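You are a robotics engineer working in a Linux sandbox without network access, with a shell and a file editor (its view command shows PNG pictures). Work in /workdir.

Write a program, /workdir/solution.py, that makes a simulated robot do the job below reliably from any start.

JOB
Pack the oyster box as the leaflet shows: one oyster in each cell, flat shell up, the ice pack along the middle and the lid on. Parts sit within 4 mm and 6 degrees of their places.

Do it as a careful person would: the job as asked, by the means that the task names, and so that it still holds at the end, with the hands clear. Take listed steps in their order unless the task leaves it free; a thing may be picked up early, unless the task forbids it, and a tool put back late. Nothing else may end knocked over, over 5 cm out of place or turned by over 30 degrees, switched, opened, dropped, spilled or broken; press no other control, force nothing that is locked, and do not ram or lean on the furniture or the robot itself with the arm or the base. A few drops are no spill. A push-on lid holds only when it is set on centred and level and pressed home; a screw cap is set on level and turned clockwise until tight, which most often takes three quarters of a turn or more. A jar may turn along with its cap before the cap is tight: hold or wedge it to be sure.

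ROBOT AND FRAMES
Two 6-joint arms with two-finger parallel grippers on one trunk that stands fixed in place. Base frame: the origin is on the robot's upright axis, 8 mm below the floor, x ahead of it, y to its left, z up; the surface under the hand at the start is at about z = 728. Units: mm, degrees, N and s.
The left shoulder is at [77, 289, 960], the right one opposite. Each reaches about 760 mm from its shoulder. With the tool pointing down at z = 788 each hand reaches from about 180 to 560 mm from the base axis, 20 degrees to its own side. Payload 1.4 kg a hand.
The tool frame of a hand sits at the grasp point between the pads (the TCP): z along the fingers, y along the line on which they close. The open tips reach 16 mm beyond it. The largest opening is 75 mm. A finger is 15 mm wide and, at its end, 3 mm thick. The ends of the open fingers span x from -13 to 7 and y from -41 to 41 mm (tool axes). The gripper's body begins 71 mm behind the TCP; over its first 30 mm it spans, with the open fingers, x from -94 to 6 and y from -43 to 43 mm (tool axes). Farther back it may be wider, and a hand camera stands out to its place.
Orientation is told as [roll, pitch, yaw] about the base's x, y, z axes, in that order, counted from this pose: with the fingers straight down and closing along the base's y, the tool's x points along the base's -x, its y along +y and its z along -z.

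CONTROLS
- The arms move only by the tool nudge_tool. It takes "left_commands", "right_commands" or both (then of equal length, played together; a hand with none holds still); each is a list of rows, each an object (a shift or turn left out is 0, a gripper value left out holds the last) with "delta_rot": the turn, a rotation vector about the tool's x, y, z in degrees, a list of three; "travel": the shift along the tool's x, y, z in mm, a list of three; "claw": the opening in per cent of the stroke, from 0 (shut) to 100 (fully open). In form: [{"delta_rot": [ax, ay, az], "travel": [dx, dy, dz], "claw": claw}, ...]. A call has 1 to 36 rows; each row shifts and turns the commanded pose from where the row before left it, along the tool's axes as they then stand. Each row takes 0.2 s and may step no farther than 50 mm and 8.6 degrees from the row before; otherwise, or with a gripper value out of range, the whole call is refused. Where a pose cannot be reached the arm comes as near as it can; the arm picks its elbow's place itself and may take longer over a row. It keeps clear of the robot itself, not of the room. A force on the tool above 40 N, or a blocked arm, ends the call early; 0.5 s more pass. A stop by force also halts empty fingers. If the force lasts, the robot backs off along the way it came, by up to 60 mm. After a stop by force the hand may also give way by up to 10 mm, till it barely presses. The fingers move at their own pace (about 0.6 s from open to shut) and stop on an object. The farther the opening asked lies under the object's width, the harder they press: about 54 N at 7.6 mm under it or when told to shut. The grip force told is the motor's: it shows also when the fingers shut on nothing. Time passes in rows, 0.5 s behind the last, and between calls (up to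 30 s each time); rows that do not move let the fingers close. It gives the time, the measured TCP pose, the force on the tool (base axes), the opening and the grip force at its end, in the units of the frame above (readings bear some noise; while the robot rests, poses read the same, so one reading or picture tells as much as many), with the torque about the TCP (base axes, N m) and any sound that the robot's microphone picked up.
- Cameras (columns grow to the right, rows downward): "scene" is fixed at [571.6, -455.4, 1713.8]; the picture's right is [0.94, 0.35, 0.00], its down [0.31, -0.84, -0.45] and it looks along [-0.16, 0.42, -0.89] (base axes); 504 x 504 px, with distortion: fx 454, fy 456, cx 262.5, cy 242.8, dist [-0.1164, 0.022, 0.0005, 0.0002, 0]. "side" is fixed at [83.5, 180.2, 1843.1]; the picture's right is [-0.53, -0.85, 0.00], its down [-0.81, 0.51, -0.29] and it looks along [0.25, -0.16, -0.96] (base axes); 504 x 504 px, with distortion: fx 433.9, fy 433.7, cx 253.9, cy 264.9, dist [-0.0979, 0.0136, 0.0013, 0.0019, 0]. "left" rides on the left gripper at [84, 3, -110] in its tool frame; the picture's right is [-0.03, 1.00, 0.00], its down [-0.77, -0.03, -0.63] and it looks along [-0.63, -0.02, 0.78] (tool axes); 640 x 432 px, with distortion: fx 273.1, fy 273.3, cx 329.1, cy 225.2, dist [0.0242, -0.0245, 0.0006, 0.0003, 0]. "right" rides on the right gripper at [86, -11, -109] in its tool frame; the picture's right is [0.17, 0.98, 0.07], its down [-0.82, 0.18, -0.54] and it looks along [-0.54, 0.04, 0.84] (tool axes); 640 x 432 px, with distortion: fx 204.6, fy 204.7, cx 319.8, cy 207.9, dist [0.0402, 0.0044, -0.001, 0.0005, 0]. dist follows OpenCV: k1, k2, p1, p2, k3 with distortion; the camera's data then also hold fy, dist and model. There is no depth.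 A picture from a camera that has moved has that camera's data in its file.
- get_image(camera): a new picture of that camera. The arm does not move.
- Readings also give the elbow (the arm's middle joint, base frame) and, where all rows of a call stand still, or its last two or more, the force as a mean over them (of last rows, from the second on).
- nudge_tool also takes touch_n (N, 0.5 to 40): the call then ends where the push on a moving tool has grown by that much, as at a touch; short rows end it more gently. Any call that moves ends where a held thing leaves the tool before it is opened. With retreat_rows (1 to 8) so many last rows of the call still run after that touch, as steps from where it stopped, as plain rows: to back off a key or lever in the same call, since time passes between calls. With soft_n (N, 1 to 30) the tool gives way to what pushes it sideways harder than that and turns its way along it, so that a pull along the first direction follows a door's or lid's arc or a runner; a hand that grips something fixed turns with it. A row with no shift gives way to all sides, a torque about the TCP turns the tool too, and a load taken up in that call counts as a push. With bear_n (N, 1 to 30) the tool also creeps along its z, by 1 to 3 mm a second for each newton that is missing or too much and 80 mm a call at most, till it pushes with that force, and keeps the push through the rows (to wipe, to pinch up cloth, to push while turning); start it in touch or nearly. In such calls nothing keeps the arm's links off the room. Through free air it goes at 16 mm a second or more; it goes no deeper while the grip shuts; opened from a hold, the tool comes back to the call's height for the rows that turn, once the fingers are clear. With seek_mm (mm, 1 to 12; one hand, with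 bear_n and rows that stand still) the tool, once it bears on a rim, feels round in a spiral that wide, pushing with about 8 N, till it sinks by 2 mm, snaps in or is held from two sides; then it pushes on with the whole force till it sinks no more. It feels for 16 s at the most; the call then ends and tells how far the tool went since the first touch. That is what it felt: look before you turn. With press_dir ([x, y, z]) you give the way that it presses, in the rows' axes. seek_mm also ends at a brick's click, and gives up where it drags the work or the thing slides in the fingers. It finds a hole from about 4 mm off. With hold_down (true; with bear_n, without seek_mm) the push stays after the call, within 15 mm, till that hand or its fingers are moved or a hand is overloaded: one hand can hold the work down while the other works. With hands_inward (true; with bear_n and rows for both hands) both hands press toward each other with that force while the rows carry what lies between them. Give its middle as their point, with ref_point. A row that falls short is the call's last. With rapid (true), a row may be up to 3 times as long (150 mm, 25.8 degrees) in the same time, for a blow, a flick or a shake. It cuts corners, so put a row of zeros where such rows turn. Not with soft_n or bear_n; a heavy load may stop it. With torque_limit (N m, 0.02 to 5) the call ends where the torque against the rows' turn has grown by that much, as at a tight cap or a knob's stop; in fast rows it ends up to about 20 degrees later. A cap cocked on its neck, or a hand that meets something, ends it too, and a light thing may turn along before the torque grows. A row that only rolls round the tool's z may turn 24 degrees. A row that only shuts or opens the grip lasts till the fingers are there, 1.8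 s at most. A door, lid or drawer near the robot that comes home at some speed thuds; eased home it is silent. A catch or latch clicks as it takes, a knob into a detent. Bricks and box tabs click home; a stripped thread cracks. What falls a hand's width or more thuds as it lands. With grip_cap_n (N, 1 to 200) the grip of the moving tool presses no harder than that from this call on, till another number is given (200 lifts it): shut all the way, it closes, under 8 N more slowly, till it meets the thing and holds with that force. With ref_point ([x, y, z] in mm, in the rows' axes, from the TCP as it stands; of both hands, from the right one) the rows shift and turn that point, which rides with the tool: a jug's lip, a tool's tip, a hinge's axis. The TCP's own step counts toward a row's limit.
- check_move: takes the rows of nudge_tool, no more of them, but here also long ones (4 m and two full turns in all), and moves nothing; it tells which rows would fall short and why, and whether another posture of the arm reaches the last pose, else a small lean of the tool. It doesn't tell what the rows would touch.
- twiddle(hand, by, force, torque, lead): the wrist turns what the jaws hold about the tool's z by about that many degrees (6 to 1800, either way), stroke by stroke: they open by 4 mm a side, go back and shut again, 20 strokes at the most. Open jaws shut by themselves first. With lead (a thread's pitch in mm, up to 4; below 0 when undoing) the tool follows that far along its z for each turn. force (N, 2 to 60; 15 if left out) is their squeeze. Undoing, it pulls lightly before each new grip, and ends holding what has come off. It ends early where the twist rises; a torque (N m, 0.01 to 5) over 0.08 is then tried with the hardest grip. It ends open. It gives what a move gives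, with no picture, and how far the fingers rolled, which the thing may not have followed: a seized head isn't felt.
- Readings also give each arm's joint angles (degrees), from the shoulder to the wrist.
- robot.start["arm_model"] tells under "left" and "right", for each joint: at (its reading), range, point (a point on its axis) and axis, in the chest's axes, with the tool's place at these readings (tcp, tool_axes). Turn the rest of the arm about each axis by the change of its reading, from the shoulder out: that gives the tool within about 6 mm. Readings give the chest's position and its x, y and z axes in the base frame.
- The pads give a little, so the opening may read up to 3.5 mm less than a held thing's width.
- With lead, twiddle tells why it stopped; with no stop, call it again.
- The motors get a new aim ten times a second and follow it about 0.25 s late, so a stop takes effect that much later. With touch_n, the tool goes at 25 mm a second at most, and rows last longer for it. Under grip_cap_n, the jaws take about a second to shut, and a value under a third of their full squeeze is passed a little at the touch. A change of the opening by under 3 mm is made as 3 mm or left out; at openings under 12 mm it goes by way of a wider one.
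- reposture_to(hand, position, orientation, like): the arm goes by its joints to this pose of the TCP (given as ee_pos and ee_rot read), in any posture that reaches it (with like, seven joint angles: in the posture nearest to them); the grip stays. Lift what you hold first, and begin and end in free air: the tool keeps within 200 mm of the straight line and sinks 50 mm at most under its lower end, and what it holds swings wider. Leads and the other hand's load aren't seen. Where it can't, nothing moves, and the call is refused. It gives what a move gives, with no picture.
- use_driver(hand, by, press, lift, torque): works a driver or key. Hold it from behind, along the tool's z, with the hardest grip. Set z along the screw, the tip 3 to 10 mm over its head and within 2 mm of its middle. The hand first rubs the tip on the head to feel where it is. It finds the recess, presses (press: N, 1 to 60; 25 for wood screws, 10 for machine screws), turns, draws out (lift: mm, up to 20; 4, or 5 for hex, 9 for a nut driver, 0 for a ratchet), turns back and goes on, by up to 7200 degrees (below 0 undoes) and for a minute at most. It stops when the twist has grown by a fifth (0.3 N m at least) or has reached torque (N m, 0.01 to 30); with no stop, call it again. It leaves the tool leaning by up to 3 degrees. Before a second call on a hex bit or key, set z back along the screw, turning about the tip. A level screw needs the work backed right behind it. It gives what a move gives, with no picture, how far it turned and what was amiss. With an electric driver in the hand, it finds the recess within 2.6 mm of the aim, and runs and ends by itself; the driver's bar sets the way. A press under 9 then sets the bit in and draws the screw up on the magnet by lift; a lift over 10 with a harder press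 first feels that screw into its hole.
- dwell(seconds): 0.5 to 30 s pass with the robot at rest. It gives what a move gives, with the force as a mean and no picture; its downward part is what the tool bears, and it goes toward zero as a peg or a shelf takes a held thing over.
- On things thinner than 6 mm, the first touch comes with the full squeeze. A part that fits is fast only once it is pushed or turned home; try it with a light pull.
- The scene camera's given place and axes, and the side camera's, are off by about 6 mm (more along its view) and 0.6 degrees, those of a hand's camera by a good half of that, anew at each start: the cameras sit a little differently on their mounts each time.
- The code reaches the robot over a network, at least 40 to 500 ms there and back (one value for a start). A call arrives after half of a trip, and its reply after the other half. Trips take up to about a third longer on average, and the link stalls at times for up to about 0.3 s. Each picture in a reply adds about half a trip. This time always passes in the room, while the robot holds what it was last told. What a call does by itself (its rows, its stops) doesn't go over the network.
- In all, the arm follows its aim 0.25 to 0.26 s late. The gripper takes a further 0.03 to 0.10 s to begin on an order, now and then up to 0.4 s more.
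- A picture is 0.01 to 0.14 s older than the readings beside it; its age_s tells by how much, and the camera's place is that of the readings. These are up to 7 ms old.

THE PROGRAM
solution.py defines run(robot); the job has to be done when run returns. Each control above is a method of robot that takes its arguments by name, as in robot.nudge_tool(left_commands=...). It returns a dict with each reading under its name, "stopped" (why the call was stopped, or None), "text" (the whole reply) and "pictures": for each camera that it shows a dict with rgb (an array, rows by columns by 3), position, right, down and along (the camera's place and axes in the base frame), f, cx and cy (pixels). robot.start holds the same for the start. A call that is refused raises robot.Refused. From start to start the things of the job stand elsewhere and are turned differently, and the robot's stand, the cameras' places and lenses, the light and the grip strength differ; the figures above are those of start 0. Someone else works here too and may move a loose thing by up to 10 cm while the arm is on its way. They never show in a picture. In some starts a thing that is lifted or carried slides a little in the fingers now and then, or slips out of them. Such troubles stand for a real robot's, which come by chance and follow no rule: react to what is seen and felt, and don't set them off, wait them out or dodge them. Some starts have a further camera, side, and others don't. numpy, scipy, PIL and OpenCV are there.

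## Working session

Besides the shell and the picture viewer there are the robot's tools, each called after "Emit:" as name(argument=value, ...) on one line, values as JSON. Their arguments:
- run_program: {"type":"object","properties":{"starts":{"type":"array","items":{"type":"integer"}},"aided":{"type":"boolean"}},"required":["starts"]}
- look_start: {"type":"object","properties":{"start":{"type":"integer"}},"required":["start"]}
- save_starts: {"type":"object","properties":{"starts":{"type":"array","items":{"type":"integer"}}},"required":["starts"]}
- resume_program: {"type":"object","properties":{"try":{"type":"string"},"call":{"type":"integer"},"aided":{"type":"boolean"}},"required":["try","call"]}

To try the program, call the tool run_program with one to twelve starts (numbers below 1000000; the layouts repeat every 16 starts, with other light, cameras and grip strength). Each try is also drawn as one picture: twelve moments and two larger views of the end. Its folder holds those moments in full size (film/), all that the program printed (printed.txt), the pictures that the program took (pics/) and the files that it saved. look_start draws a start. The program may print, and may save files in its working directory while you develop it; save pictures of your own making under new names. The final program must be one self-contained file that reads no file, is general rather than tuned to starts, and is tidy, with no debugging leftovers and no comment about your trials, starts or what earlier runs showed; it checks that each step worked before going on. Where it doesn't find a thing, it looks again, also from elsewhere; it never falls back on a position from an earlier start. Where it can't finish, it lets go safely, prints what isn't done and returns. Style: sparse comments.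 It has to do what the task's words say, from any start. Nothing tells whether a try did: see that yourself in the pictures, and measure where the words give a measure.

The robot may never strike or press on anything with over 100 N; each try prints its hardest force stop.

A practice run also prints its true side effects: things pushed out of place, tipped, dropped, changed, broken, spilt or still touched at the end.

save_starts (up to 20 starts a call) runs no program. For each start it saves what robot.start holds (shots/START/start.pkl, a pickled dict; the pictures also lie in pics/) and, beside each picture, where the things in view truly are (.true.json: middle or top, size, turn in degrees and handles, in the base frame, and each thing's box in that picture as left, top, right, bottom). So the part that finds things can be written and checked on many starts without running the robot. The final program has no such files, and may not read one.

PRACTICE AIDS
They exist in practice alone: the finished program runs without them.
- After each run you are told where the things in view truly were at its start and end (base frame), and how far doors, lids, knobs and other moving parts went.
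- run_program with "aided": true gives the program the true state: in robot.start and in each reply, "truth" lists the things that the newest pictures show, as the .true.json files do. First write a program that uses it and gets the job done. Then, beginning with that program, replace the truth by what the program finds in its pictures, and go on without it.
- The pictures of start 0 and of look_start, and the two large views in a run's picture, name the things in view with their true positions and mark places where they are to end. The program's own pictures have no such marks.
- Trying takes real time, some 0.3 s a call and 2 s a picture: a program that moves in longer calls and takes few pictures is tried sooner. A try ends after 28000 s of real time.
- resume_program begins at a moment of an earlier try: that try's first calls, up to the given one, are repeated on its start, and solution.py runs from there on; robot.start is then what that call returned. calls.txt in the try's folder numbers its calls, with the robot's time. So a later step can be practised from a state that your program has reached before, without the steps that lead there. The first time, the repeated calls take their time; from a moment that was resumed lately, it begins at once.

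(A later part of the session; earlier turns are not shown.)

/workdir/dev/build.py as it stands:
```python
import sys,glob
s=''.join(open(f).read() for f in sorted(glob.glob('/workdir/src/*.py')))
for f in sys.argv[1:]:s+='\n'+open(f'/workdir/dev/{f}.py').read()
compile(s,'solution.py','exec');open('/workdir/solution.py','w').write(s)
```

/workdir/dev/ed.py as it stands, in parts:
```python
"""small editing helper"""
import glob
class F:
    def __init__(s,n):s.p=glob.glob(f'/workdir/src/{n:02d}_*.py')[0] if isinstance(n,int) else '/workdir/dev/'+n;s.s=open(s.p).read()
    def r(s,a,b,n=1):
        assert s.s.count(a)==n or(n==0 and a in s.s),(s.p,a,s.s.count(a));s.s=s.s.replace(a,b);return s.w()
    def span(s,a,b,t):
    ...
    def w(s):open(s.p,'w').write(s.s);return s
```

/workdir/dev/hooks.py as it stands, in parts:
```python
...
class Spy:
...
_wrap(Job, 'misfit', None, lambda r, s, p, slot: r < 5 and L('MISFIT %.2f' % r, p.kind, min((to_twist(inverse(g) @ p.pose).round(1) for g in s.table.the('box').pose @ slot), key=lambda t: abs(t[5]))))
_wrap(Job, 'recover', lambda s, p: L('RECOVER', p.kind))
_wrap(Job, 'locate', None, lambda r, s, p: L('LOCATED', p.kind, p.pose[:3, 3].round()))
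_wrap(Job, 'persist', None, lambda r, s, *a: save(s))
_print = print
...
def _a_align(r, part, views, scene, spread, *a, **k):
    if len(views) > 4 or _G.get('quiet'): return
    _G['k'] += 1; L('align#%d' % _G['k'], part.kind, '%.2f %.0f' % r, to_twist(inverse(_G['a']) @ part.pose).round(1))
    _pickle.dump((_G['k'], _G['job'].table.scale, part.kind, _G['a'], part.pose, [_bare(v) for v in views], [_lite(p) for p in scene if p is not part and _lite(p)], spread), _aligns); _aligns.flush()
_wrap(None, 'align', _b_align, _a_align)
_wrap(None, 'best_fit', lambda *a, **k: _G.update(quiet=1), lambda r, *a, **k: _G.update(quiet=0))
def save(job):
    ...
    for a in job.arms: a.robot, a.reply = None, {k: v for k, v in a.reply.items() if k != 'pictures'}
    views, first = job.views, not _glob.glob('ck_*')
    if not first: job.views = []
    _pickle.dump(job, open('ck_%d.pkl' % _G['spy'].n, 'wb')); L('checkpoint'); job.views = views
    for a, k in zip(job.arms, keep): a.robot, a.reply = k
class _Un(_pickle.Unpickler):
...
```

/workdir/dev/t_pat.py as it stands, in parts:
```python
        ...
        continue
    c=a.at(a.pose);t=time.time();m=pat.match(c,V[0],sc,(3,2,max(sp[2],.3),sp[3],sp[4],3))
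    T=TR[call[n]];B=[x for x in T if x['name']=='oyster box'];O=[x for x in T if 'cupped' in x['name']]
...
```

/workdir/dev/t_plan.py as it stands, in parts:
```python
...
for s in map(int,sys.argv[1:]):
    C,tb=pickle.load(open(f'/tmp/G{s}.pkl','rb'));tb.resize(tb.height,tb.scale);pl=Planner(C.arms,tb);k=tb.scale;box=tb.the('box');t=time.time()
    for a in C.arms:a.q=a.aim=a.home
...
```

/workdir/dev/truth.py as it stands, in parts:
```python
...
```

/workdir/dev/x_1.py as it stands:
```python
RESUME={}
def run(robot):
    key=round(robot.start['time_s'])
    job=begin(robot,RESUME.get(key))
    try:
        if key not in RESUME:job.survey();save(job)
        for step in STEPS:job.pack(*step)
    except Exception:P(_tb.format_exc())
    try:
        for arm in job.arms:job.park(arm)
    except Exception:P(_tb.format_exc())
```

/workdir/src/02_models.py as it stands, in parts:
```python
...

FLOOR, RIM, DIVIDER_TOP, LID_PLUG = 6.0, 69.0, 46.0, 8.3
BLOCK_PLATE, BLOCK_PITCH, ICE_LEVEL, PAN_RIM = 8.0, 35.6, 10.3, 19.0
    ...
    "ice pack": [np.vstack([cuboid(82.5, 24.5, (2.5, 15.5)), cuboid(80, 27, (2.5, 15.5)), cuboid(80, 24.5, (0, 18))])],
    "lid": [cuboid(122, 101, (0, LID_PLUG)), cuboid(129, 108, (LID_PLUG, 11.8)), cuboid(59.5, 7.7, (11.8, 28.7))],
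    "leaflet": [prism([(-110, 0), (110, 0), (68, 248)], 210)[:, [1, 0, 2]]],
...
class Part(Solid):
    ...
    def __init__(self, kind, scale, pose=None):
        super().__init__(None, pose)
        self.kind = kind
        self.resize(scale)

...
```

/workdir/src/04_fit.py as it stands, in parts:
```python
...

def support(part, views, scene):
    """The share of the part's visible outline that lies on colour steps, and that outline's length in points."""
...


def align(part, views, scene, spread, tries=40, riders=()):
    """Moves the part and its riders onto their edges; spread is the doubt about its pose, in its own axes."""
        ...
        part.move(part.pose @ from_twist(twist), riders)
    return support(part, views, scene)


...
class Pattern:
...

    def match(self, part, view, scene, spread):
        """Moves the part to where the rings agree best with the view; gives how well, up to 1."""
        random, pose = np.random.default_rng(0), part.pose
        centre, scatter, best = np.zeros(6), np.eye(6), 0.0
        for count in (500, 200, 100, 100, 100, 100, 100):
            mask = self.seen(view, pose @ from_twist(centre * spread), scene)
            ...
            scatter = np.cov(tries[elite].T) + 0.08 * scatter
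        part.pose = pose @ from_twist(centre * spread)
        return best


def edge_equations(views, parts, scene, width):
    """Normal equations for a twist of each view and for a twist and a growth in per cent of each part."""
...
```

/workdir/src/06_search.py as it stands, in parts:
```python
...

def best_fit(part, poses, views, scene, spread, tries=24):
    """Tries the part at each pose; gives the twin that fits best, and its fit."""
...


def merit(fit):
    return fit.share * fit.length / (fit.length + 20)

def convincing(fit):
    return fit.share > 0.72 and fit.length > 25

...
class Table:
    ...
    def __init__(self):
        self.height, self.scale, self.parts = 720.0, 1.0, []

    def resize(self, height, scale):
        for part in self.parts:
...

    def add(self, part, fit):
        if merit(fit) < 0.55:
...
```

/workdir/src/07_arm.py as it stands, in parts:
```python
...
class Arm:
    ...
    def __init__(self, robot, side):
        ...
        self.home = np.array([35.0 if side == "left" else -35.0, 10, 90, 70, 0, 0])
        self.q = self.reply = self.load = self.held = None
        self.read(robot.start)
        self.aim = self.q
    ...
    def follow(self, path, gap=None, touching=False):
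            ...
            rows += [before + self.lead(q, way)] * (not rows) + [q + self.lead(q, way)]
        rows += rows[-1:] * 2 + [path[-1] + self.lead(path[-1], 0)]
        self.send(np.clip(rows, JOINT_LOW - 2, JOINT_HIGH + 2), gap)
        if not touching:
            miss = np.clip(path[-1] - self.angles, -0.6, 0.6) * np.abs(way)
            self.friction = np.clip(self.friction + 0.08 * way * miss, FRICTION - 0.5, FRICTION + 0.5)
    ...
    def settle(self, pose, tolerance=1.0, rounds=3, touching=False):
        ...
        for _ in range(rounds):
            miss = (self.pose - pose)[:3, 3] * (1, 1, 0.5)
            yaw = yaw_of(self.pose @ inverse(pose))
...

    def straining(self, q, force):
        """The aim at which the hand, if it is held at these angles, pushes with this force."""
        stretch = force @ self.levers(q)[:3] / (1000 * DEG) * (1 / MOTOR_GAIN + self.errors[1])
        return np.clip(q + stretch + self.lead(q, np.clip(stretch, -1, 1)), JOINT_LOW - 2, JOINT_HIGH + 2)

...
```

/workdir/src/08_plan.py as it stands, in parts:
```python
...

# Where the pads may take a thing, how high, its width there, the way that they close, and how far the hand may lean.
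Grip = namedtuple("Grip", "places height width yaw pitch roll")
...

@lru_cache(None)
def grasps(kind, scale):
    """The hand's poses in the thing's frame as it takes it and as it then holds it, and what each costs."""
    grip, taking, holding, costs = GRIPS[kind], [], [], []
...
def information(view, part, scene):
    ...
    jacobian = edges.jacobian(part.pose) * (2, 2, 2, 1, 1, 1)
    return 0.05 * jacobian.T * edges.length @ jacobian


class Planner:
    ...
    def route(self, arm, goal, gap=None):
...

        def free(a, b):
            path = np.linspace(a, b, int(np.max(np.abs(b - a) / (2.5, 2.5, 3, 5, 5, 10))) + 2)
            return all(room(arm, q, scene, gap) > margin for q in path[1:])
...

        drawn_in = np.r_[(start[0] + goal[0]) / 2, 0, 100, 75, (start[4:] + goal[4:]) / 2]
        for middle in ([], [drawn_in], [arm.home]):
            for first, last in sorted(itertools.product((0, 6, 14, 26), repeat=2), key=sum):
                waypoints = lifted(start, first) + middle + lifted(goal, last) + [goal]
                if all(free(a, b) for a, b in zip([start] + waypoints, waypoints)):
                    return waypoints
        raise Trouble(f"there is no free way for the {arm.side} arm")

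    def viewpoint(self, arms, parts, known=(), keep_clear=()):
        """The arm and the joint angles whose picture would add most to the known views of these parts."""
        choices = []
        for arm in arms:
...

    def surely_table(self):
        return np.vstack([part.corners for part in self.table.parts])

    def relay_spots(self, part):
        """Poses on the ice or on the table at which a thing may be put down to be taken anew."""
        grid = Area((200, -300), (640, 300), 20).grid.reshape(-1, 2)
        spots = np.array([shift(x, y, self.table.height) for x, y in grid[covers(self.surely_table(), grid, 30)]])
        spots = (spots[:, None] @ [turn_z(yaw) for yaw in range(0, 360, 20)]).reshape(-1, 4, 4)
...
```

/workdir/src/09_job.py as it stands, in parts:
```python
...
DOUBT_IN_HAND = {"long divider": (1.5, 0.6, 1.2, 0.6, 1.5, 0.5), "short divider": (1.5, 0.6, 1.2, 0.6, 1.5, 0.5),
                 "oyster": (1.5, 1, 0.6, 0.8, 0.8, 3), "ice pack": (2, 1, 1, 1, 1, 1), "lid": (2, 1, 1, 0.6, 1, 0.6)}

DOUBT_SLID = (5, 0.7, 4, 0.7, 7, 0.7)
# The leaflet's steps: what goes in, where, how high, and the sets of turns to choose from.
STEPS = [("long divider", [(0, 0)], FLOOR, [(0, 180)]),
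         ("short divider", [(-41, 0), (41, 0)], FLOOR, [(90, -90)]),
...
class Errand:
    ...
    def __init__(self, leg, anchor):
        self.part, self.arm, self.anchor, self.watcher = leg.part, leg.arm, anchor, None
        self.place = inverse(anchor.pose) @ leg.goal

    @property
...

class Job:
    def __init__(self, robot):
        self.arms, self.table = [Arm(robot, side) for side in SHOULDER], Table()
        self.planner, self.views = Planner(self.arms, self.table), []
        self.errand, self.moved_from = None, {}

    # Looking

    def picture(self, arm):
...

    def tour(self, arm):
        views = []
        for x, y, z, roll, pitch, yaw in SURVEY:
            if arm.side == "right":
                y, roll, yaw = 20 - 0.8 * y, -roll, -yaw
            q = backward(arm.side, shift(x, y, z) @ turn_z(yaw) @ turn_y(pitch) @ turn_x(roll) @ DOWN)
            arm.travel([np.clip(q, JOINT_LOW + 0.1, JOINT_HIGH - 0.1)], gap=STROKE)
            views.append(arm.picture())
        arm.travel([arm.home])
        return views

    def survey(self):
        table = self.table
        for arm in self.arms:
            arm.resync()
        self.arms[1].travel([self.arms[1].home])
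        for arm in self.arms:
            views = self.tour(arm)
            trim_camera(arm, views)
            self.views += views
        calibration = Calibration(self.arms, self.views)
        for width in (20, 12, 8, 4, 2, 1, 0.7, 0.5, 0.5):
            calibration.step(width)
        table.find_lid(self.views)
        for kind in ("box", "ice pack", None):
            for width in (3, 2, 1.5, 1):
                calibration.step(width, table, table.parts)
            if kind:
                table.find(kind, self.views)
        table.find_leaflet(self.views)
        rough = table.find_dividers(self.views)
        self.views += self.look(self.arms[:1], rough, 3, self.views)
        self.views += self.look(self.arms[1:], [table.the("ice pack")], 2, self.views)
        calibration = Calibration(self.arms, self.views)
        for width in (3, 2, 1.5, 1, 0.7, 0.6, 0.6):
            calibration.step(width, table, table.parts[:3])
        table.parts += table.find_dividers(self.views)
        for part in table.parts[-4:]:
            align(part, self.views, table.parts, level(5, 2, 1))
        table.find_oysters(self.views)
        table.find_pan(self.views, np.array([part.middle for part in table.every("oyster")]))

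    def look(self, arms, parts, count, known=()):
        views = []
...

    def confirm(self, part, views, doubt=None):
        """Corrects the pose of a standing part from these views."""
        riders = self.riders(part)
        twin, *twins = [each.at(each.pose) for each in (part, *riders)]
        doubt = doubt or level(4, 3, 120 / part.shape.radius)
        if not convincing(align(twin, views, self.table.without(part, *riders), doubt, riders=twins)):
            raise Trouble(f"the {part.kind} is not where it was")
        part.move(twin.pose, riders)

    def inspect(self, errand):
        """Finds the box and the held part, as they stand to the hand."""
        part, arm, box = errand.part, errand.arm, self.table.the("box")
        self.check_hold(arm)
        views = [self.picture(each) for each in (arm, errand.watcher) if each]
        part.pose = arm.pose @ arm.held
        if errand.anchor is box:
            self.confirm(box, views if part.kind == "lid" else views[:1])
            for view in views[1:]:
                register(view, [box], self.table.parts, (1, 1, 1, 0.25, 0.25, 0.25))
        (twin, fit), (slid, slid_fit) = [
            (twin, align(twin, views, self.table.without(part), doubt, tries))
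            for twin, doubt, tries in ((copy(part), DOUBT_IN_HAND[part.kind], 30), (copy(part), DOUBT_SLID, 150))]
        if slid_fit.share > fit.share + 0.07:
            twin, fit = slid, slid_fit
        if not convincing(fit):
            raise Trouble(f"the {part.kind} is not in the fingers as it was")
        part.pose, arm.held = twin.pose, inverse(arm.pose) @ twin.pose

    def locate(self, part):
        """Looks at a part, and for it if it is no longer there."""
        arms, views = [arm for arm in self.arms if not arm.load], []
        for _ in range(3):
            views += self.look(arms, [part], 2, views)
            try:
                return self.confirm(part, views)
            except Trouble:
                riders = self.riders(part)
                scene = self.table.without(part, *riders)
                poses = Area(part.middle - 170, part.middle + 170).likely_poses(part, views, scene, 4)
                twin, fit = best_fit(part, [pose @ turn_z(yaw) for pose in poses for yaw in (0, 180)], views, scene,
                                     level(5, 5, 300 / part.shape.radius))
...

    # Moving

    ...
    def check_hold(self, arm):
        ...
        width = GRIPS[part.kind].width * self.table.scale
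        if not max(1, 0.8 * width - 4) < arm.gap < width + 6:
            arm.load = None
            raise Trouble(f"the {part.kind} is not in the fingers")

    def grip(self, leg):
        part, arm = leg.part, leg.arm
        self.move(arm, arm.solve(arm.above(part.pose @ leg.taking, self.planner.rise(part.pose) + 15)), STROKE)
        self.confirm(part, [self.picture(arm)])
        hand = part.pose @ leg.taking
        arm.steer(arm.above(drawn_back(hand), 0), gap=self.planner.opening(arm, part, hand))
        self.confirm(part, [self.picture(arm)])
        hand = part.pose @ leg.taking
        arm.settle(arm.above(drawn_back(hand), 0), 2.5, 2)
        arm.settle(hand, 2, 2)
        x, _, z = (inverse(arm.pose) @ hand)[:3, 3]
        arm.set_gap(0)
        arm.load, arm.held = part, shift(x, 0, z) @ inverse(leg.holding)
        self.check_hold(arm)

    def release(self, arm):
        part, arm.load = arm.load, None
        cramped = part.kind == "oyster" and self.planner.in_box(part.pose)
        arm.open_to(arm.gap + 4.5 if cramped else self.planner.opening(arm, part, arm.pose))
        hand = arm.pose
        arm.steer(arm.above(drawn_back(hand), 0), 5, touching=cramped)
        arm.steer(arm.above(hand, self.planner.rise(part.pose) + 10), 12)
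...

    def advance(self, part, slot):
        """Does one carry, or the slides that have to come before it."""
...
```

```bash
cd /workdir/dev && export OMP_NUM_THREADS=1 OPENBLAS_NUM_THREADS=1; cat > t_pat2.py <<'E'
from off import *
import re
rng=np.random.default_rng(1)
for r in sys.argv[1:]:
  log=open(rundir(r)+'/out.txt').read();call={int(b):int(a) for a,b in re.findall(r'(?m)^(\d+) t\d+ +align#(\d+)',log)}
  pat=None;last=None;E=[]
  for n,a,b,V,sc,sp in aligns(r):
    if b.kind!='oyster' or call[n]==last or len(V)>1:continue
    last=call[n];box=[p for p in sc if p.kind=='box'][0]
    if not covers(box.corners,b.middle):
        if sp[2]<.1:pat=Pattern(b,V[0],sc)
        continue
    c=a.at(a.pose);m=pat.match(c,V[0],sc,(3,2,max(sp[2],.3),sp[3],sp[4],3))
    d=c.at(c.pose@shift(*unit(rng.normal(size=2))*22));m2=pat.match(d,V[0],sc,(3,2,.6,.8,.8,3))
    e=c.at(c.pose@from_twist(rng.uniform(-1,1,6)*(7,0,6,0,10,3)));f=copy(e);m3=pat.match(e,V[0],sc,(4,1,3.5,.8,6,3));m4=pat.match(f,V[0],sc,(3,2,.6,.8,.8,3))
    E.append([m,m2,m3,m4,*to_twist(inverse(c.pose)@e.pose),*to_twist(inverse(c.pose)@f.pose)])
  E=np.array(E);print(r,len(E));print(np.percentile(E[:,:4],[0,20,50,80,100],axis=0).T);print('slid mean',E[:,4:10].mean(0),'sd',E[:,4:10].std(0),'| narrow sd',E[:,10:].std(0))
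E
python3 t_pat2.py 016_start40 > /tmp/p1.txt & python3 t_pat2.py 016_start41 016_start32; wait; cat /tmp/p1.txt
```

```text
016_start41 33
[[0.67 0.81 0.85 0.87 0.89]
 [0.09 0.12 0.17 0.21 0.73]
 [0.7  0.8  0.86 0.88 0.9 ]
 [0.22 0.6  0.76 0.82 0.88]]
slid mean [ 0.49 -0.11 -0.81  0.01 -0.29  0.11] sd [1.58 0.21 0.99 0.15 2.36 0.33] | narrow sd [3.63 0.76 2.91 0.36 4.42 1.3 ]
016_start32 17
[[0.57 0.67 0.82 0.85 0.88]
 [0.11 0.12 0.17 0.19 0.24]
 [0.65 0.69 0.82 0.86 0.88]
 [0.41 0.49 0.67 0.79 0.85]]
slid mean [ 0.15 -0.   -1.13 -0.11 -0.46 -0.1 ] sd [1.17 0.07 0.99 0.12 2.64 0.2 ] | narrow sd [2.29 0.37 2.68 0.29 4.9  1.1 ]
016_start40 26
[[0.77 0.79 0.82 0.85 0.88]
 [0.08 0.12 0.13 0.19 0.33]
 [0.78 0.81 0.83 0.85 0.88]
 [0.32 0.66 0.77 0.8  0.82]]
slid mean [ 0.53 -0.03 -1.46 -0.04  0.48  0.09] sd [0.99 0.08 1.15 0.14 1.19 0.13] | narrow sd [3.35 0.18 3.07 0.33 4.18 1.02]
```

```bash
cd /workdir/dev && export OMP_NUM_THREADS=1 OPENBLAS_NUM_THREADS=1; sed -e 's/(3,2,max(sp\[2\],.3),sp\[3\],sp\[4\],3)/eval(os.environ["SP"])/' -e 's/^    c=a.at(a.pose);t=/    if sp[2]<.55:continue\n    c=a.at(a.pose);t=/' t_pat.py > t_pat3.py; (for SP in "(3,2,.6,.8,.8,3)" "(3.5,1.5,2,.8,3,3)"; do echo $SP; SP=$SP python3 t_pat3.py 016_start40 016_start41 016_start32; done > /tmp/p1.txt) & for SP in "(5,.7,4,.7,7,.7)" "(4,1.5,3.5,1,6,3)"; do echo $SP; SP=$SP python3 t_pat3.py 016_start40 016_start41 016_start32; done; wait; cat /tmp/p1.txt
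```

```text
(5,.7,4,.7,7,.7)
016_start40 12 edge rms [1.82 0.7  3.02] pattern rms [1.92 0.56 1.05] mean [ 1.63 -0.19 -0.76] max [2.94 0.96 2.23] ncc [0.81 0.82 0.83] t 0.4
016_start41 18 edge rms [1.09 0.93 2.55] pattern rms [1.56 0.67 1.71] mean [-0.15  0.16 -0.65] max [3.29 1.22 3.27] ncc [0.7  0.79 0.86] t 0.5
016_start32 10 edge rms [1.82 0.52 1.7 ] pattern rms [2.04 0.51 1.64] mean [ 1.86 -0.03 -0.04] max [3.13 1.   2.93] ncc [0.64 0.74 0.82] t 0.7
(4,1.5,3.5,1,6,3)
016_start40 12 edge rms [1.82 0.7  3.02] pattern rms [1.71 0.52 0.51] mean [ 1.47 -0.17 -0.11] max [2.81 0.89 0.86] ncc [0.82 0.83 0.85] t 0.5
016_start41 18 edge rms [1.09 0.93 2.55] pattern rms [1.7  0.66 1.69] mean [-0.04  0.15 -0.28] max [4.2  1.24 3.3 ] ncc [0.7  0.81 0.86] t 0.6
016_start32 10 edge rms [1.82 0.52 1.7 ] pattern rms [2.05 0.53 1.6 ] mean [ 1.88 -0.04  0.03] max [3.03 0.98 2.37] ncc [0.65 0.74 0.82] t 0.6
(3,2,.6,.8,.8,3)
016_start40 12 edge rms [1.82 0.7  3.02] pattern rms [1.04 0.53 0.5 ] mean [ 0.76 -0.18 -0.11] max [2.15 0.9  0.88] ncc [0.82 0.82 0.84] t 0.4
016_start41 18 edge rms [1.09 0.93 2.55] pattern rms [1.37 0.66 1.68] mean [-0.86  0.28 -0.4 ] max [2.72 1.29 3.41] ncc [0.67 0.81 0.86] t 0.5
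016_start32 10 edge rms [1.82 0.52 1.7 ] pattern rms [1.16 0.51 1.5 ] mean [ 0.84 -0.06  0.18] max [2.12 0.9  2.14] ncc [0.57 0.69 0.82] t 0.6
(3.5,1.5,2,.8,3,3)
016_start40 12 edge rms [1.82 0.7  3.02] pattern rms [1.42 0.52 0.51] mean [ 1.19 -0.19 -0.14] max [2.66 0.86 0.87] ncc [0.82 0.83 0.85] t 0.4
016_start41 18 edge rms [1.09 0.93 2.55] pattern rms [1.37 0.63 1.69] mean [-0.26  0.21 -0.35] max [2.41 1.22 3.34] ncc [0.71 0.81 0.86] t 0.5
016_start32 10 edge rms [1.82 0.52 1.7 ] pattern rms [1.63 0.5  1.74] mean [ 1.24 -0.05  0.03] max [2.63 0.92 3.61] ncc [0.6  0.73 0.82] t 0.6
```

```bash
cd /workdir/dev && export OMP_NUM_THREADS=1 OPENBLAS_NUM_THREADS=1; cp -r ../src old/src_016; python3 - <<'E'
from ed import F
f=F(2)
f.r("        self.kind = kind\n","        self.kind, self.pattern = kind, None\n")
f=F(4)
f.span("def support(","def align(",'''def support(parts, views, scene):
    """The share of the parts' visible outline that lies on colour steps, and that outline's length in points."""
    edges = [Edges(view, part, scene).search(3) for view in views for part in parts]
    votes = np.concatenate([e.nearest(2.2 if e.part.kind == "oyster" else 1.3)[1][e.outline] for e in edges])
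    length = np.concatenate([e.length[e.outline] for e in edges])
    return Fit(float(np.minimum(4 * votes, 1) @ length / (length.sum() + 2)), float(length.sum()))


''')
f.r("    return support(part, views, scene)\n","    return support([part, *riders], views, scene)\n")
f.r('''def edge_equations(''','''def recognise(part, views, scene, spread, tries=40, riders=()):
    """Like align, but by the part's pattern if that is known and shows; such a fit counts for more."""
    if part.pattern:
        pose, agreement = part.pattern.match(part.pose, views[-1], scene, spread)
        if agreement > 0.45:
            part.pose = pose
            return Fit(1 + agreement, 100.0)
    return align(part, views, scene, spread, tries, riders)


def edge_equations(''')
f.r('''    def match(self, part, view, scene, spread):
        """Moves the part to where the rings agree best with the view; gives how well, up to 1."""
        random, pose = np.random.default_rng(0), part.pose
        centre, scatter, best = np.zeros(6), np.eye(6), 0.0
''','''    def match(self, pose, view, scene, spread):
        """The pose nearby at which the rings agree best with the view, and how well, up to 1."""
        random = np.random.default_rng(0)
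        centre, scatter, best = np.zeros(6), np.eye(6), 0.0
''')
f.r("                return 0.0\n            tries = random","                return pose, 0.0\n            tries = random")
f.r("        part.pose = pose @ from_twist(centre * spread)\n        return best\n","        return pose @ from_twist(centre * spread), best\n")

f=F(6)
f.span("def best_fit(","def merit(",'''def best_fit(part, poses, views, scene, spread, tries=24, riders=()):
    """Tries the part at each pose; gives the twin that fits best, and its fit."""
    best = part, Fit(0.0, 0.0)
    for pose in poses:
        twin, *twins = map(copy, (part, *riders))
        twin.move(pose, twins)
        fit = align(twin, views, scene, spread, tries, twins)
        if merit(fit) > merit(best[1]) and all(twin.clearance(other) > -4 for other in scene):
            best = twin, fit
    return best


''')
f.r('''def convincing(fit):
    return fit.share > 0.72 and fit.length > 25''','''def convincing(part, fit):
    return fit.share > (0.6 if part.kind in ("box", "block") else 0.72) and fit.length > 25''')
f.r('''        self.height, self.scale, self.parts = 720.0, 1.0, []
''','''        self.height, self.scale, self.parts = 720.0, 1.0, []
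        self.surely_top = None
''')

f=F(7)
f.r('''        self.q = self.reply = self.load = self.held = None
''','''        self.q = self.reply = self.load = self.held = None
''')
f.r('''        rows += rows[-1:] * 2 + [path[-1] + self.lead(path[-1], 0)]
''','''        rows += rows[-1:] * 2 + [path[-1] + self.lead(path[-1], 0)]
        if self.load:
            rows = [q + self.stretch(q, GRIPS[self.load.kind].weight * UP) for q in rows]
''')
f.r('''    def straining(self, q, force):
        """The aim at which the hand, if it is held at these angles, pushes with this force."""
        stretch = force @ self.levers(q)[:3] / (1000 * DEG) * (1 / MOTOR_GAIN + self.errors[1])
''','''    def stretch(self, q, force):
        return force @ self.levers(q)[:3] / (1000 * DEG) * (1 / MOTOR_GAIN + self.errors[1])

    def straining(self, q, force):
        """The aim at which the hand, if it is held at these angles, pushes with this force."""
        stretch = self.stretch(q, force)
''')
f.r("(1, 1, 0.5)","(1, 1, 0.7)")

f=F(8)
f.span("# Where the pads may take","PAD = ",'''# Where the pads may take a thing and how high, its width there, the way that they close, how far the hand may lean,
# and the weight in N that it then bears.
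Grip = namedtuple("Grip", "places height width yaw pitch roll weight")
GRIPS = {
    "long divider": Grip([(x, 0) for x in (0, -14, 14, -66, 66)], 28, 4, 0, 30, 8, 0.2),
    "short divider": Grip([(x, 0) for x in (-22, 22, -55, 55)], 28, 4, 0, 30, 8, 0.15),
    "oyster": Grip([(-8, 0)], 21, 51.5, 0, 40, 12, 0.4),
    "ice pack": Grip([(x, 0) for x in (0, -22, 22, -45, 45, -73, 73)], 11.5, 54, 0, 45, 12, 1.3),
    "lid": Grip([(x, 0) for x in (0, -15, 15)], 22.5, 15.4, 0, 30, 12, 1.0),
    "block": Grip([(x, y) for x in (-75, 75) for y in (-47, 47)], 18, 16, 90, 40, 0, 0),
}
''')
f.span("    def surely_table(","    def relay_spots(","")
f.r("self.surely_table()","self.table.surely_top",2)
f.span("        drawn_in = np.r_","    def viewpoint(",'''        drawn_in = np.r_[(start[0] + goal[0]) / 2, 0, 100, 75, (start[4:] + goal[4:]) / 2]
        outward = [arm.solve(shift(x) @ arm.pose) for x in (30, 70, 120)]
        for clear in [[]] + [[q] for q in outward if joint_room(q) > 0]:
            for middle in ([], [drawn_in], [arm.home]):
                for first, last in sorted(itertools.product((0, 6, 14, 26), repeat=2), key=sum):
                    waypoints = clear + lifted([start, *clear][-1], first) + middle + lifted(goal, last) + [goal]
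                    if all(free(tuple(a), tuple(b)) for a, b in zip([start] + waypoints, waypoints)):
                        return waypoints
        raise Trouble(f"there is no free way for the {arm.side} arm")

''')
f.r("        def free(a, b):\n            path = np.linspace(a, b, int(np.max(np.abs(b - a) /","        @lru_cache(None)\n        def free(a, b):\n            path = np.linspace(a, b, int(np.max(np.abs(np.subtract(b, a)) /")
F('t_plan.py').r("pl=Planner(","tb.surely_top=np.vstack([p.corners for p in tb.parts]);pl=Planner(")
E
cat > /tmp/a.py <<'E'
import sys;sys.path.insert(0,'/workdir/dev')
from off import *
R={}
for r in('016_start40','016_start41','016_start32','016_start35'):
    j=ck(r);prev={}
    for n,side,a,path,_,b,fr,load in stream(r,'follow'):
        arm=j.arms[side=='right'];s=arm.stretch(path[-1],UP);dz=(arm.pose_at(path[-1])-arm.pose_at(b))[2,3];c=arm.levers(b)[2]@s
        if difference(arm.pose_at(a),arm.pose_at(b))[0]>25 and n>64:R.setdefault(load,[]).append((dz,c))
for k,v in R.items():v=np.array(v);print(k,len(v),'N',v[:,0]@v[:,1]/(v[:,1]@v[:,1]),np.median(v[:,0]/v[:,1]),'mm/N',v[:,1].mean(),v[:6].round(1).tolist() if len(v)<7 else'')
E
python3 /tmp/a.py
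```

```text
None 212 N 0.040453313490074576 0.07051862941934739 mm/N 2.950046869670307 
long divider 9 N -0.09257911957730541 -0.0869159510434398 mm/N 2.4311352544392326 
short divider 23 N -0.12807421077031642 -0.25220352024262466 mm/N 2.6343219044551303 
oyster 59 N 0.6258049366780576 0.474846767891358 mm/N 2.675653588182047 
ice pack 2 N 1.26850333669378 1.1280475307278288 mm/N 3.4354147829865527 [[2.0, 2.9], [6.3, 4.0]]
lid 3 N 2.8774630188136228 0.8279443868346786 mm/N 1.3283629057214719 [[0.4, 1.0], [11.2, 1.2], [1.5, 1.8]]
```

```bash
cd /workdir/dev && export OMP_NUM_THREADS=1 OPENBLAS_NUM_THREADS=1; python3 - <<'E'
from ed import F
f=F(8)
f.r("30, 8, 0.2)","30, 8, 0)").r("30, 8, 0.15)","30, 8, 0)").r("40, 12, 0.4)","40, 12, 0.55)").r("30, 12, 1.0)","30, 12, 0.8)")
f=F(6)
f.r('''    def add(self, part, fit):''','''    def set_down(self, pose):
        """The pose at the height of what lies beneath it."""
        floors = {"box": FLOOR * self.scale, "block": BLOCK_PLATE * self.scale, "pan": ICE_LEVEL,
                  "lid": LID_TOP * self.scale}
        beneath = [floors.get(part.kind, 0) for part in self.parts if covers(part.corners, pose[:3, 3])]
        return raised(pose, self.height + max(beneath, default=0) - pose[2, 3])

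    def search(self, part, riders, views):
        """Looks for a part around where it was last; gives the twin that fits best, and its fit."""
        rest = copy(self)
        rest.parts = self.without(part, *riders)
        area = Area(part.middle - 200, part.middle + 200)
        poses = area.likely_poses(self.new(part.kind, FLOOR), views, rest.parts, 5)
        if part.kind == "oyster":
            poses = [pose @ turn_z(yaw) for pose in poses for yaw in (-15, 15, 165, 195)]
        else:
            poses = [pose @ turn_z(180 * (pose[:3, 0] @ part.pose[:3, 0] < 0)) for pose in poses]
        doubt = level(5, 5, 400 / part.shape.radius)
        return best_fit(part, map(rest.set_down, poses), views, rest.parts, doubt, 40, riders)

    def add(self, part, fit):''')
f=F(2)
f.r("FLOOR, RIM, DIVIDER_TOP, LID_PLUG = 6.0, 69.0, 46.0, 8.3","FLOOR, RIM, DIVIDER_TOP, LID_PLUG, LID_TOP = 6.0, 69.0, 46.0, 8.3, 11.8")
f.r('''"lid": [cuboid(122, 101, (0, LID_PLUG)), cuboid(129, 108, (LID_PLUG, 11.8)), cuboid(59.5, 7.7, (11.8, 28.7))],''','''"lid": [cuboid(122, 101, (0, LID_PLUG)), cuboid(129, 108, (LID_PLUG, LID_TOP)), cuboid(59.5, 7.7, (LID_TOP, 28.7))],''')
f=F(9)
f.r('''"oyster": (1.5, 1, 0.6, 0.8, 0.8, 3)''','''"oyster": (2.5, 1.5, 0.6, 0.8, 0.8, 3)''')
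f.r('''0.6, 1, 0.6)}

DOUBT_SLID''','''0.6, 1, 0.6)}
DOUBT_SLID''')
f.r('''        self.place = inverse(anchor.pose) @ leg.goal
''','''        self.origin, self.place = leg.part.pose, inverse(anchor.pose) @ leg.goal
''')
f.span("class Job:","    # Looking",'''class Job:
    def __init__(self, robot):
        self.arms, self.table = [Arm(robot, side) for side in SHOULDER], Table()
        self.planner = Planner(self.arms, self.table)
        self.part = self.errand = self.block_home = None
        self.left_to_do = [kind for kind, *_ in STEPS]

''')
f.span("    def tour(","    def look(",'''    def tour(self, arm):
        views = []
        for x, y, z, roll, pitch, yaw in SURVEY:
            if arm.side == "right":
                y, roll, yaw = 20 - 0.8 * y, -roll, -yaw
            q = backward(arm.side, shift(x, y, z) @ turn_z(yaw) @ turn_y(pitch) @ turn_x(roll) @ DOWN)
            arm.travel([np.clip(q, JOINT_LOW + 0.1, JOINT_HIGH - 0.1)], gap=STROKE)
            views.append(arm.picture())
        arm.travel([arm.home])
        trim_camera(arm, views)
        return views

    def survey(self):
        """Calibrates the arms and finds all things."""
        table = self.table
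        table.parts = []
        for arm in self.arms:
            arm.resync()
        self.arms[1].travel([self.arms[1].home])
        views = self.tour(self.arms[0]) + self.tour(self.arms[1])
        calibration = Calibration(self.arms, views)
        for width in (20, 12, 8, 4, 2, 1, 0.7, 0.5, 0.5):
            calibration.step(width)
        table.find_lid(views)
        for kind in ("box", "ice pack", None):
            for width in (3, 2, 1.5, 1):
                calibration.step(width, table, table.parts)
            if kind:
                table.find(kind, views)
        table.find_leaflet(views)
        views += self.look(self.arms[:1], table.find_dividers(views), 3, views)
        views += self.look(self.arms[1:], [table.the("ice pack")], 2, views)
        calibration = Calibration(self.arms, views)
        for width in (3, 2, 1.5, 1, 0.7, 0.6, 0.6):
            calibration.step(width, table, table.parts[:3])
        table.parts += table.find_dividers(views)
        for part in table.parts[-4:]:
            align(part, views, table.parts, level(5, 2, 1))
        table.find_oysters(views)
        table.find_pan(views, np.array([part.middle for part in table.every("oyster")]))
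        table.surely_top = np.vstack([part.corners for part in table.parts])

''')
f.span("    def confirm(","    # Moving",'''    def confirm(self, part, views, doubt=None):
        """Corrects the pose of a standing part from these views."""
        riders = self.riders(part)
        twin, *twins = map(copy, (part, *riders))
        doubt = doubt or level(4, 3, 120 / part.shape.radius)
        if not convincing(part, recognise(twin, views, self.table.without(part, *riders), doubt, riders=twins)):
            raise Trouble(f"the {part.kind} is not where it was")
        part.move(twin.pose, riders)

    def inspect(self, errand):
        """Finds the box and the held part, as they stand to the hand."""
        part, arm, box = errand.part, errand.arm, self.table.the("box")
        self.check_hold(arm)
        views = [self.picture(each) for each in (arm, errand.watcher) if each]
        part.pose = arm.pose @ arm.held
        if errand.anchor is box:
            self.confirm(box, views)
            if "divider" in part.kind:
                align(box, views[:1], self.table.parts, level(1.5, 1.5, 0.4), riders=self.riders(box))
            for view in views[1:]:
                register(view, [box], self.table.parts, DOUBT_OF_VIEW)
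        twin = copy(part)
        fit = recognise(twin, views, self.table.without(part), DOUBT_IN_HAND[part.kind])
        slid = copy(twin if convincing(part, fit) else part)
        slid_fit = recognise(slid, views, self.table.without(part), DOUBT_SLID, 150)
        if slid_fit.share > fit.share + 0.07:
            twin, fit = slid, slid_fit
        if not convincing(part, fit):
            raise Trouble(f"the {part.kind} is not in the fingers as it was")
        part.pose, arm.held = twin.pose, inverse(arm.pose) @ twin.pose

    def locate(self, part):
        """Looks at a part, and for it if it is no longer there."""
        arms, views, riders = [arm for arm in self.arms if not arm.load], [], self.riders(part)
        for _ in range(3):
            views += self.look(arms, [part], 2, views)
            try:
                return self.confirm(part, views)
            except Trouble:
                twin, fit = self.table.search(part, riders, views)
                if convincing(part, fit):
                    return part.move(twin.pose, riders)
        raise Trouble(f"the {part.kind} was not found")

''')
f.r("register(view, [box], self.table.parts, (1, 1, 1, 0.25, 0.25, 0.25))","register(view, [box], self.table.parts, DOUBT_OF_VIEW)")
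f.r("DOUBT_SLID = (5, 0.7, 4, 0.7, 7, 0.7)\n","DOUBT_SLID = (5, 0.7, 4, 0.7, 7, 0.7)\nDOUBT_OF_VIEW = (1, 1, 1, 0.25, 0.25, 0.25)\n")
f.r('''        if not max(1, 0.8 * width - 4) < arm.gap < width + 6:
            arm.load = None
''','''        if not max(1, 0.8 * width - 4) < arm.gap < width + 6:
            part.pose, arm.load = arm.pose @ arm.held, None
''')
f.span("    def grip(","    def release(",'''    def grip(self, leg):
        part, arm = leg.part, leg.arm
        self.part = part
        self.move(arm, arm.solve(arm.above(part.pose @ leg.taking, self.planner.rise(part.pose) + 15)), STROKE)
        views = [self.picture(arm)]
        self.confirm(part, views)
        hand = part.pose @ leg.taking
        arm.steer(arm.above(drawn_back(hand), 0), gap=self.planner.opening(arm, part, hand))
        views.append(self.picture(arm))
        self.confirm(part, views)
        if part.kind == "oyster" and not part.pattern:
            part.pattern = Pattern(part, views[-1], self.table.without(part))
        hand = part.pose @ leg.taking
        arm.settle(arm.above(drawn_back(hand), 0), 2.5, 2)
        arm.settle(hand, 1.8)
        x, _, z = (inverse(arm.pose) @ hand)[:3, 3]
        arm.set_gap(0)
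        arm.load, arm.held = part, shift(x, 0, z) @ inverse(leg.holding)
        self.check_hold(arm)

''')
f.span("    def advance(",None,'''    def advance(self, pairs):
        """Does the next carry toward these parts' slots, or the slides that it needs; tells whether it did any."""
        box = self.table.the("box")
        if all(arm.load is None for arm in self.arms):
            pairs = [(part, slot) for part, slot in pairs if self.misfit(part, slot) > 0.75]
            if not pairs:
                return False
            leg = next(filter(None, (self.planner.carry(part, box.pose @ slot) for part, slot in pairs)), None)
            if leg is None:
                self.bring_nearer(pairs[0][0])
                return True
            self.errand = Errand(leg, box if self.planner.in_box(leg.goal) else TRUNK)
            self.pick(leg)
        self.put(self.errand)
        return True

    def bring_nearer(self, part):
        self.part = part
        for leg in self.planner.slides_into_reach(part):
            if leg is None:
                raise Trouble(f"no hand can bring the {part.kind} to its place")
            if leg.part.kind == "block" and self.block_home is None:
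                self.block_home = leg.part.pose
            self.slide(leg)

    def return_block(self):
        block = self.table.the("block")
        if self.block_home is None or np.all(np.less(difference(block.pose, self.block_home), (25, 15))):
            return False
        leg = self.planner.slide(block, [self.block_home, shift(-10) @ self.block_home], np.zeros(2))
        if leg is None:
            raise Trouble("the block cannot be slid back")
        self.slide(leg)
        return True

    def recover(self):
        """Gets the hands clear and sees how things stand."""
        for arm in self.arms:
            if arm.load and arm.gap < 1:
                arm.load.pose, arm.load = arm.pose @ arm.held, None
            if not arm.load and arm.reading("gripper_force") > 5:
                arm.open_to(arm.gap + 5)
            lowest = arm.pose @ arm.held if arm.load else raised(arm.pose, -30)
            floor = self.table.height + (RIM * self.table.scale + 14 if self.planner.in_box(lowest) else 35)
            if lowest[2, 3] < floor - 5:
                arm.steer(arm.above(arm.pose, floor - lowest[2, 3]), 5, touching=True)
        block = self.table.the("block")
        if all(arm.load is None for arm in self.arms):
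            if self.part in self.riders(block):
                self.locate(block)
            elif self.errand:
                self.locate(self.table.the("box"))
            self.locate(self.part)
        else:
            self.locate(self.table.the("box"))

    def persist(self, step, rounds):
        """Repeats a step until it has nothing more to do, taking stock whenever it went wrong."""
        trouble = None
        for _ in range(rounds):
            try:
                if trouble and self.part:
                    self.recover()
                trouble = None
                if not step():
                    return
            except Trouble as error:
                trouble = error
                print(f"Trying again: {trouble}.")
        raise trouble or Trouble(f"the {self.part.kind} does not come to lie in its place")

    def pack(self, kind, spots, height, turns):
        choices = [[[shift(*np.multiply((x, y, height), self.table.scale)) @ turn_z(yaw) for yaw in yaws]
                    for x, y in spots] for yaws in turns]
        parts = self.table.every(kind)
        pairs = min((self.planner.assignment(parts, slots) for slots in choices), key=lambda way: way[0])[1]
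        self.persist(lambda: self.advance(pairs), 7 + 3 * len(pairs))
        self.left_to_do.remove(kind)
        if kind == "short divider":
            self.persist(self.return_block, 5)
''')
h=F('hooks.py')
h.r("lambda s, p: L('RECOVER', p.kind)","lambda s: L('RECOVER', s.part.kind)")
h.r("_wrap(Job, 'persist', None, lambda r, s, *a: save(s))","_wrap(Job, 'advance', lambda s, *a: save(s))\n_wrap(Job, 'recover', lambda s: save(s))\n_wrap(Table, 'find_pan', lambda s, v, p: _pickle.dump([_bare(x) for x in v], open('views.pkl', 'wb')))")
h.span("    views, first = job.views","    for a, k in zip(job.arms, keep)","    _pickle.dump(job, open('ck_%d.pkl' % _G['spy'].n, 'wb')); L('ck')\n")
h.r("_wrap(None, 'align', _b_align, _a_align)","_wrap(None, 'recognise', _b_align, _a_align)\n_wrap(Table, 'search', None, lambda r, s, p, *a: L('SEARCH', p.kind, r[0].pose[:3, 3].round(), '%.2f %.0f' % r[1]))")
h.r("if len(views) > 4 or _G.get('quiet'): return","if _G.get('quiet'): return")
open('x_1.py','w').write('''RESUME={}
def run(robot):
    key=round(robot.start['time_s'])
    job=begin(robot,RESUME.get(key))
    try:
        if key not in RESUME:job.persist(job.survey,3)
        elif len(RESUME[key])>2:job.recover()
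        for step in STEPS:
            if step[0] in job.left_to_do:job.pack(*step)
    except Exception:P(_tb.format_exc())
    try:
        for arm in job.arms:job.park(arm)
    except Exception:P(_tb.format_exc())
    L('END',job.left_to_do)
''')
E
python3 build.py hooks x_1
```

```text
(no output)
```

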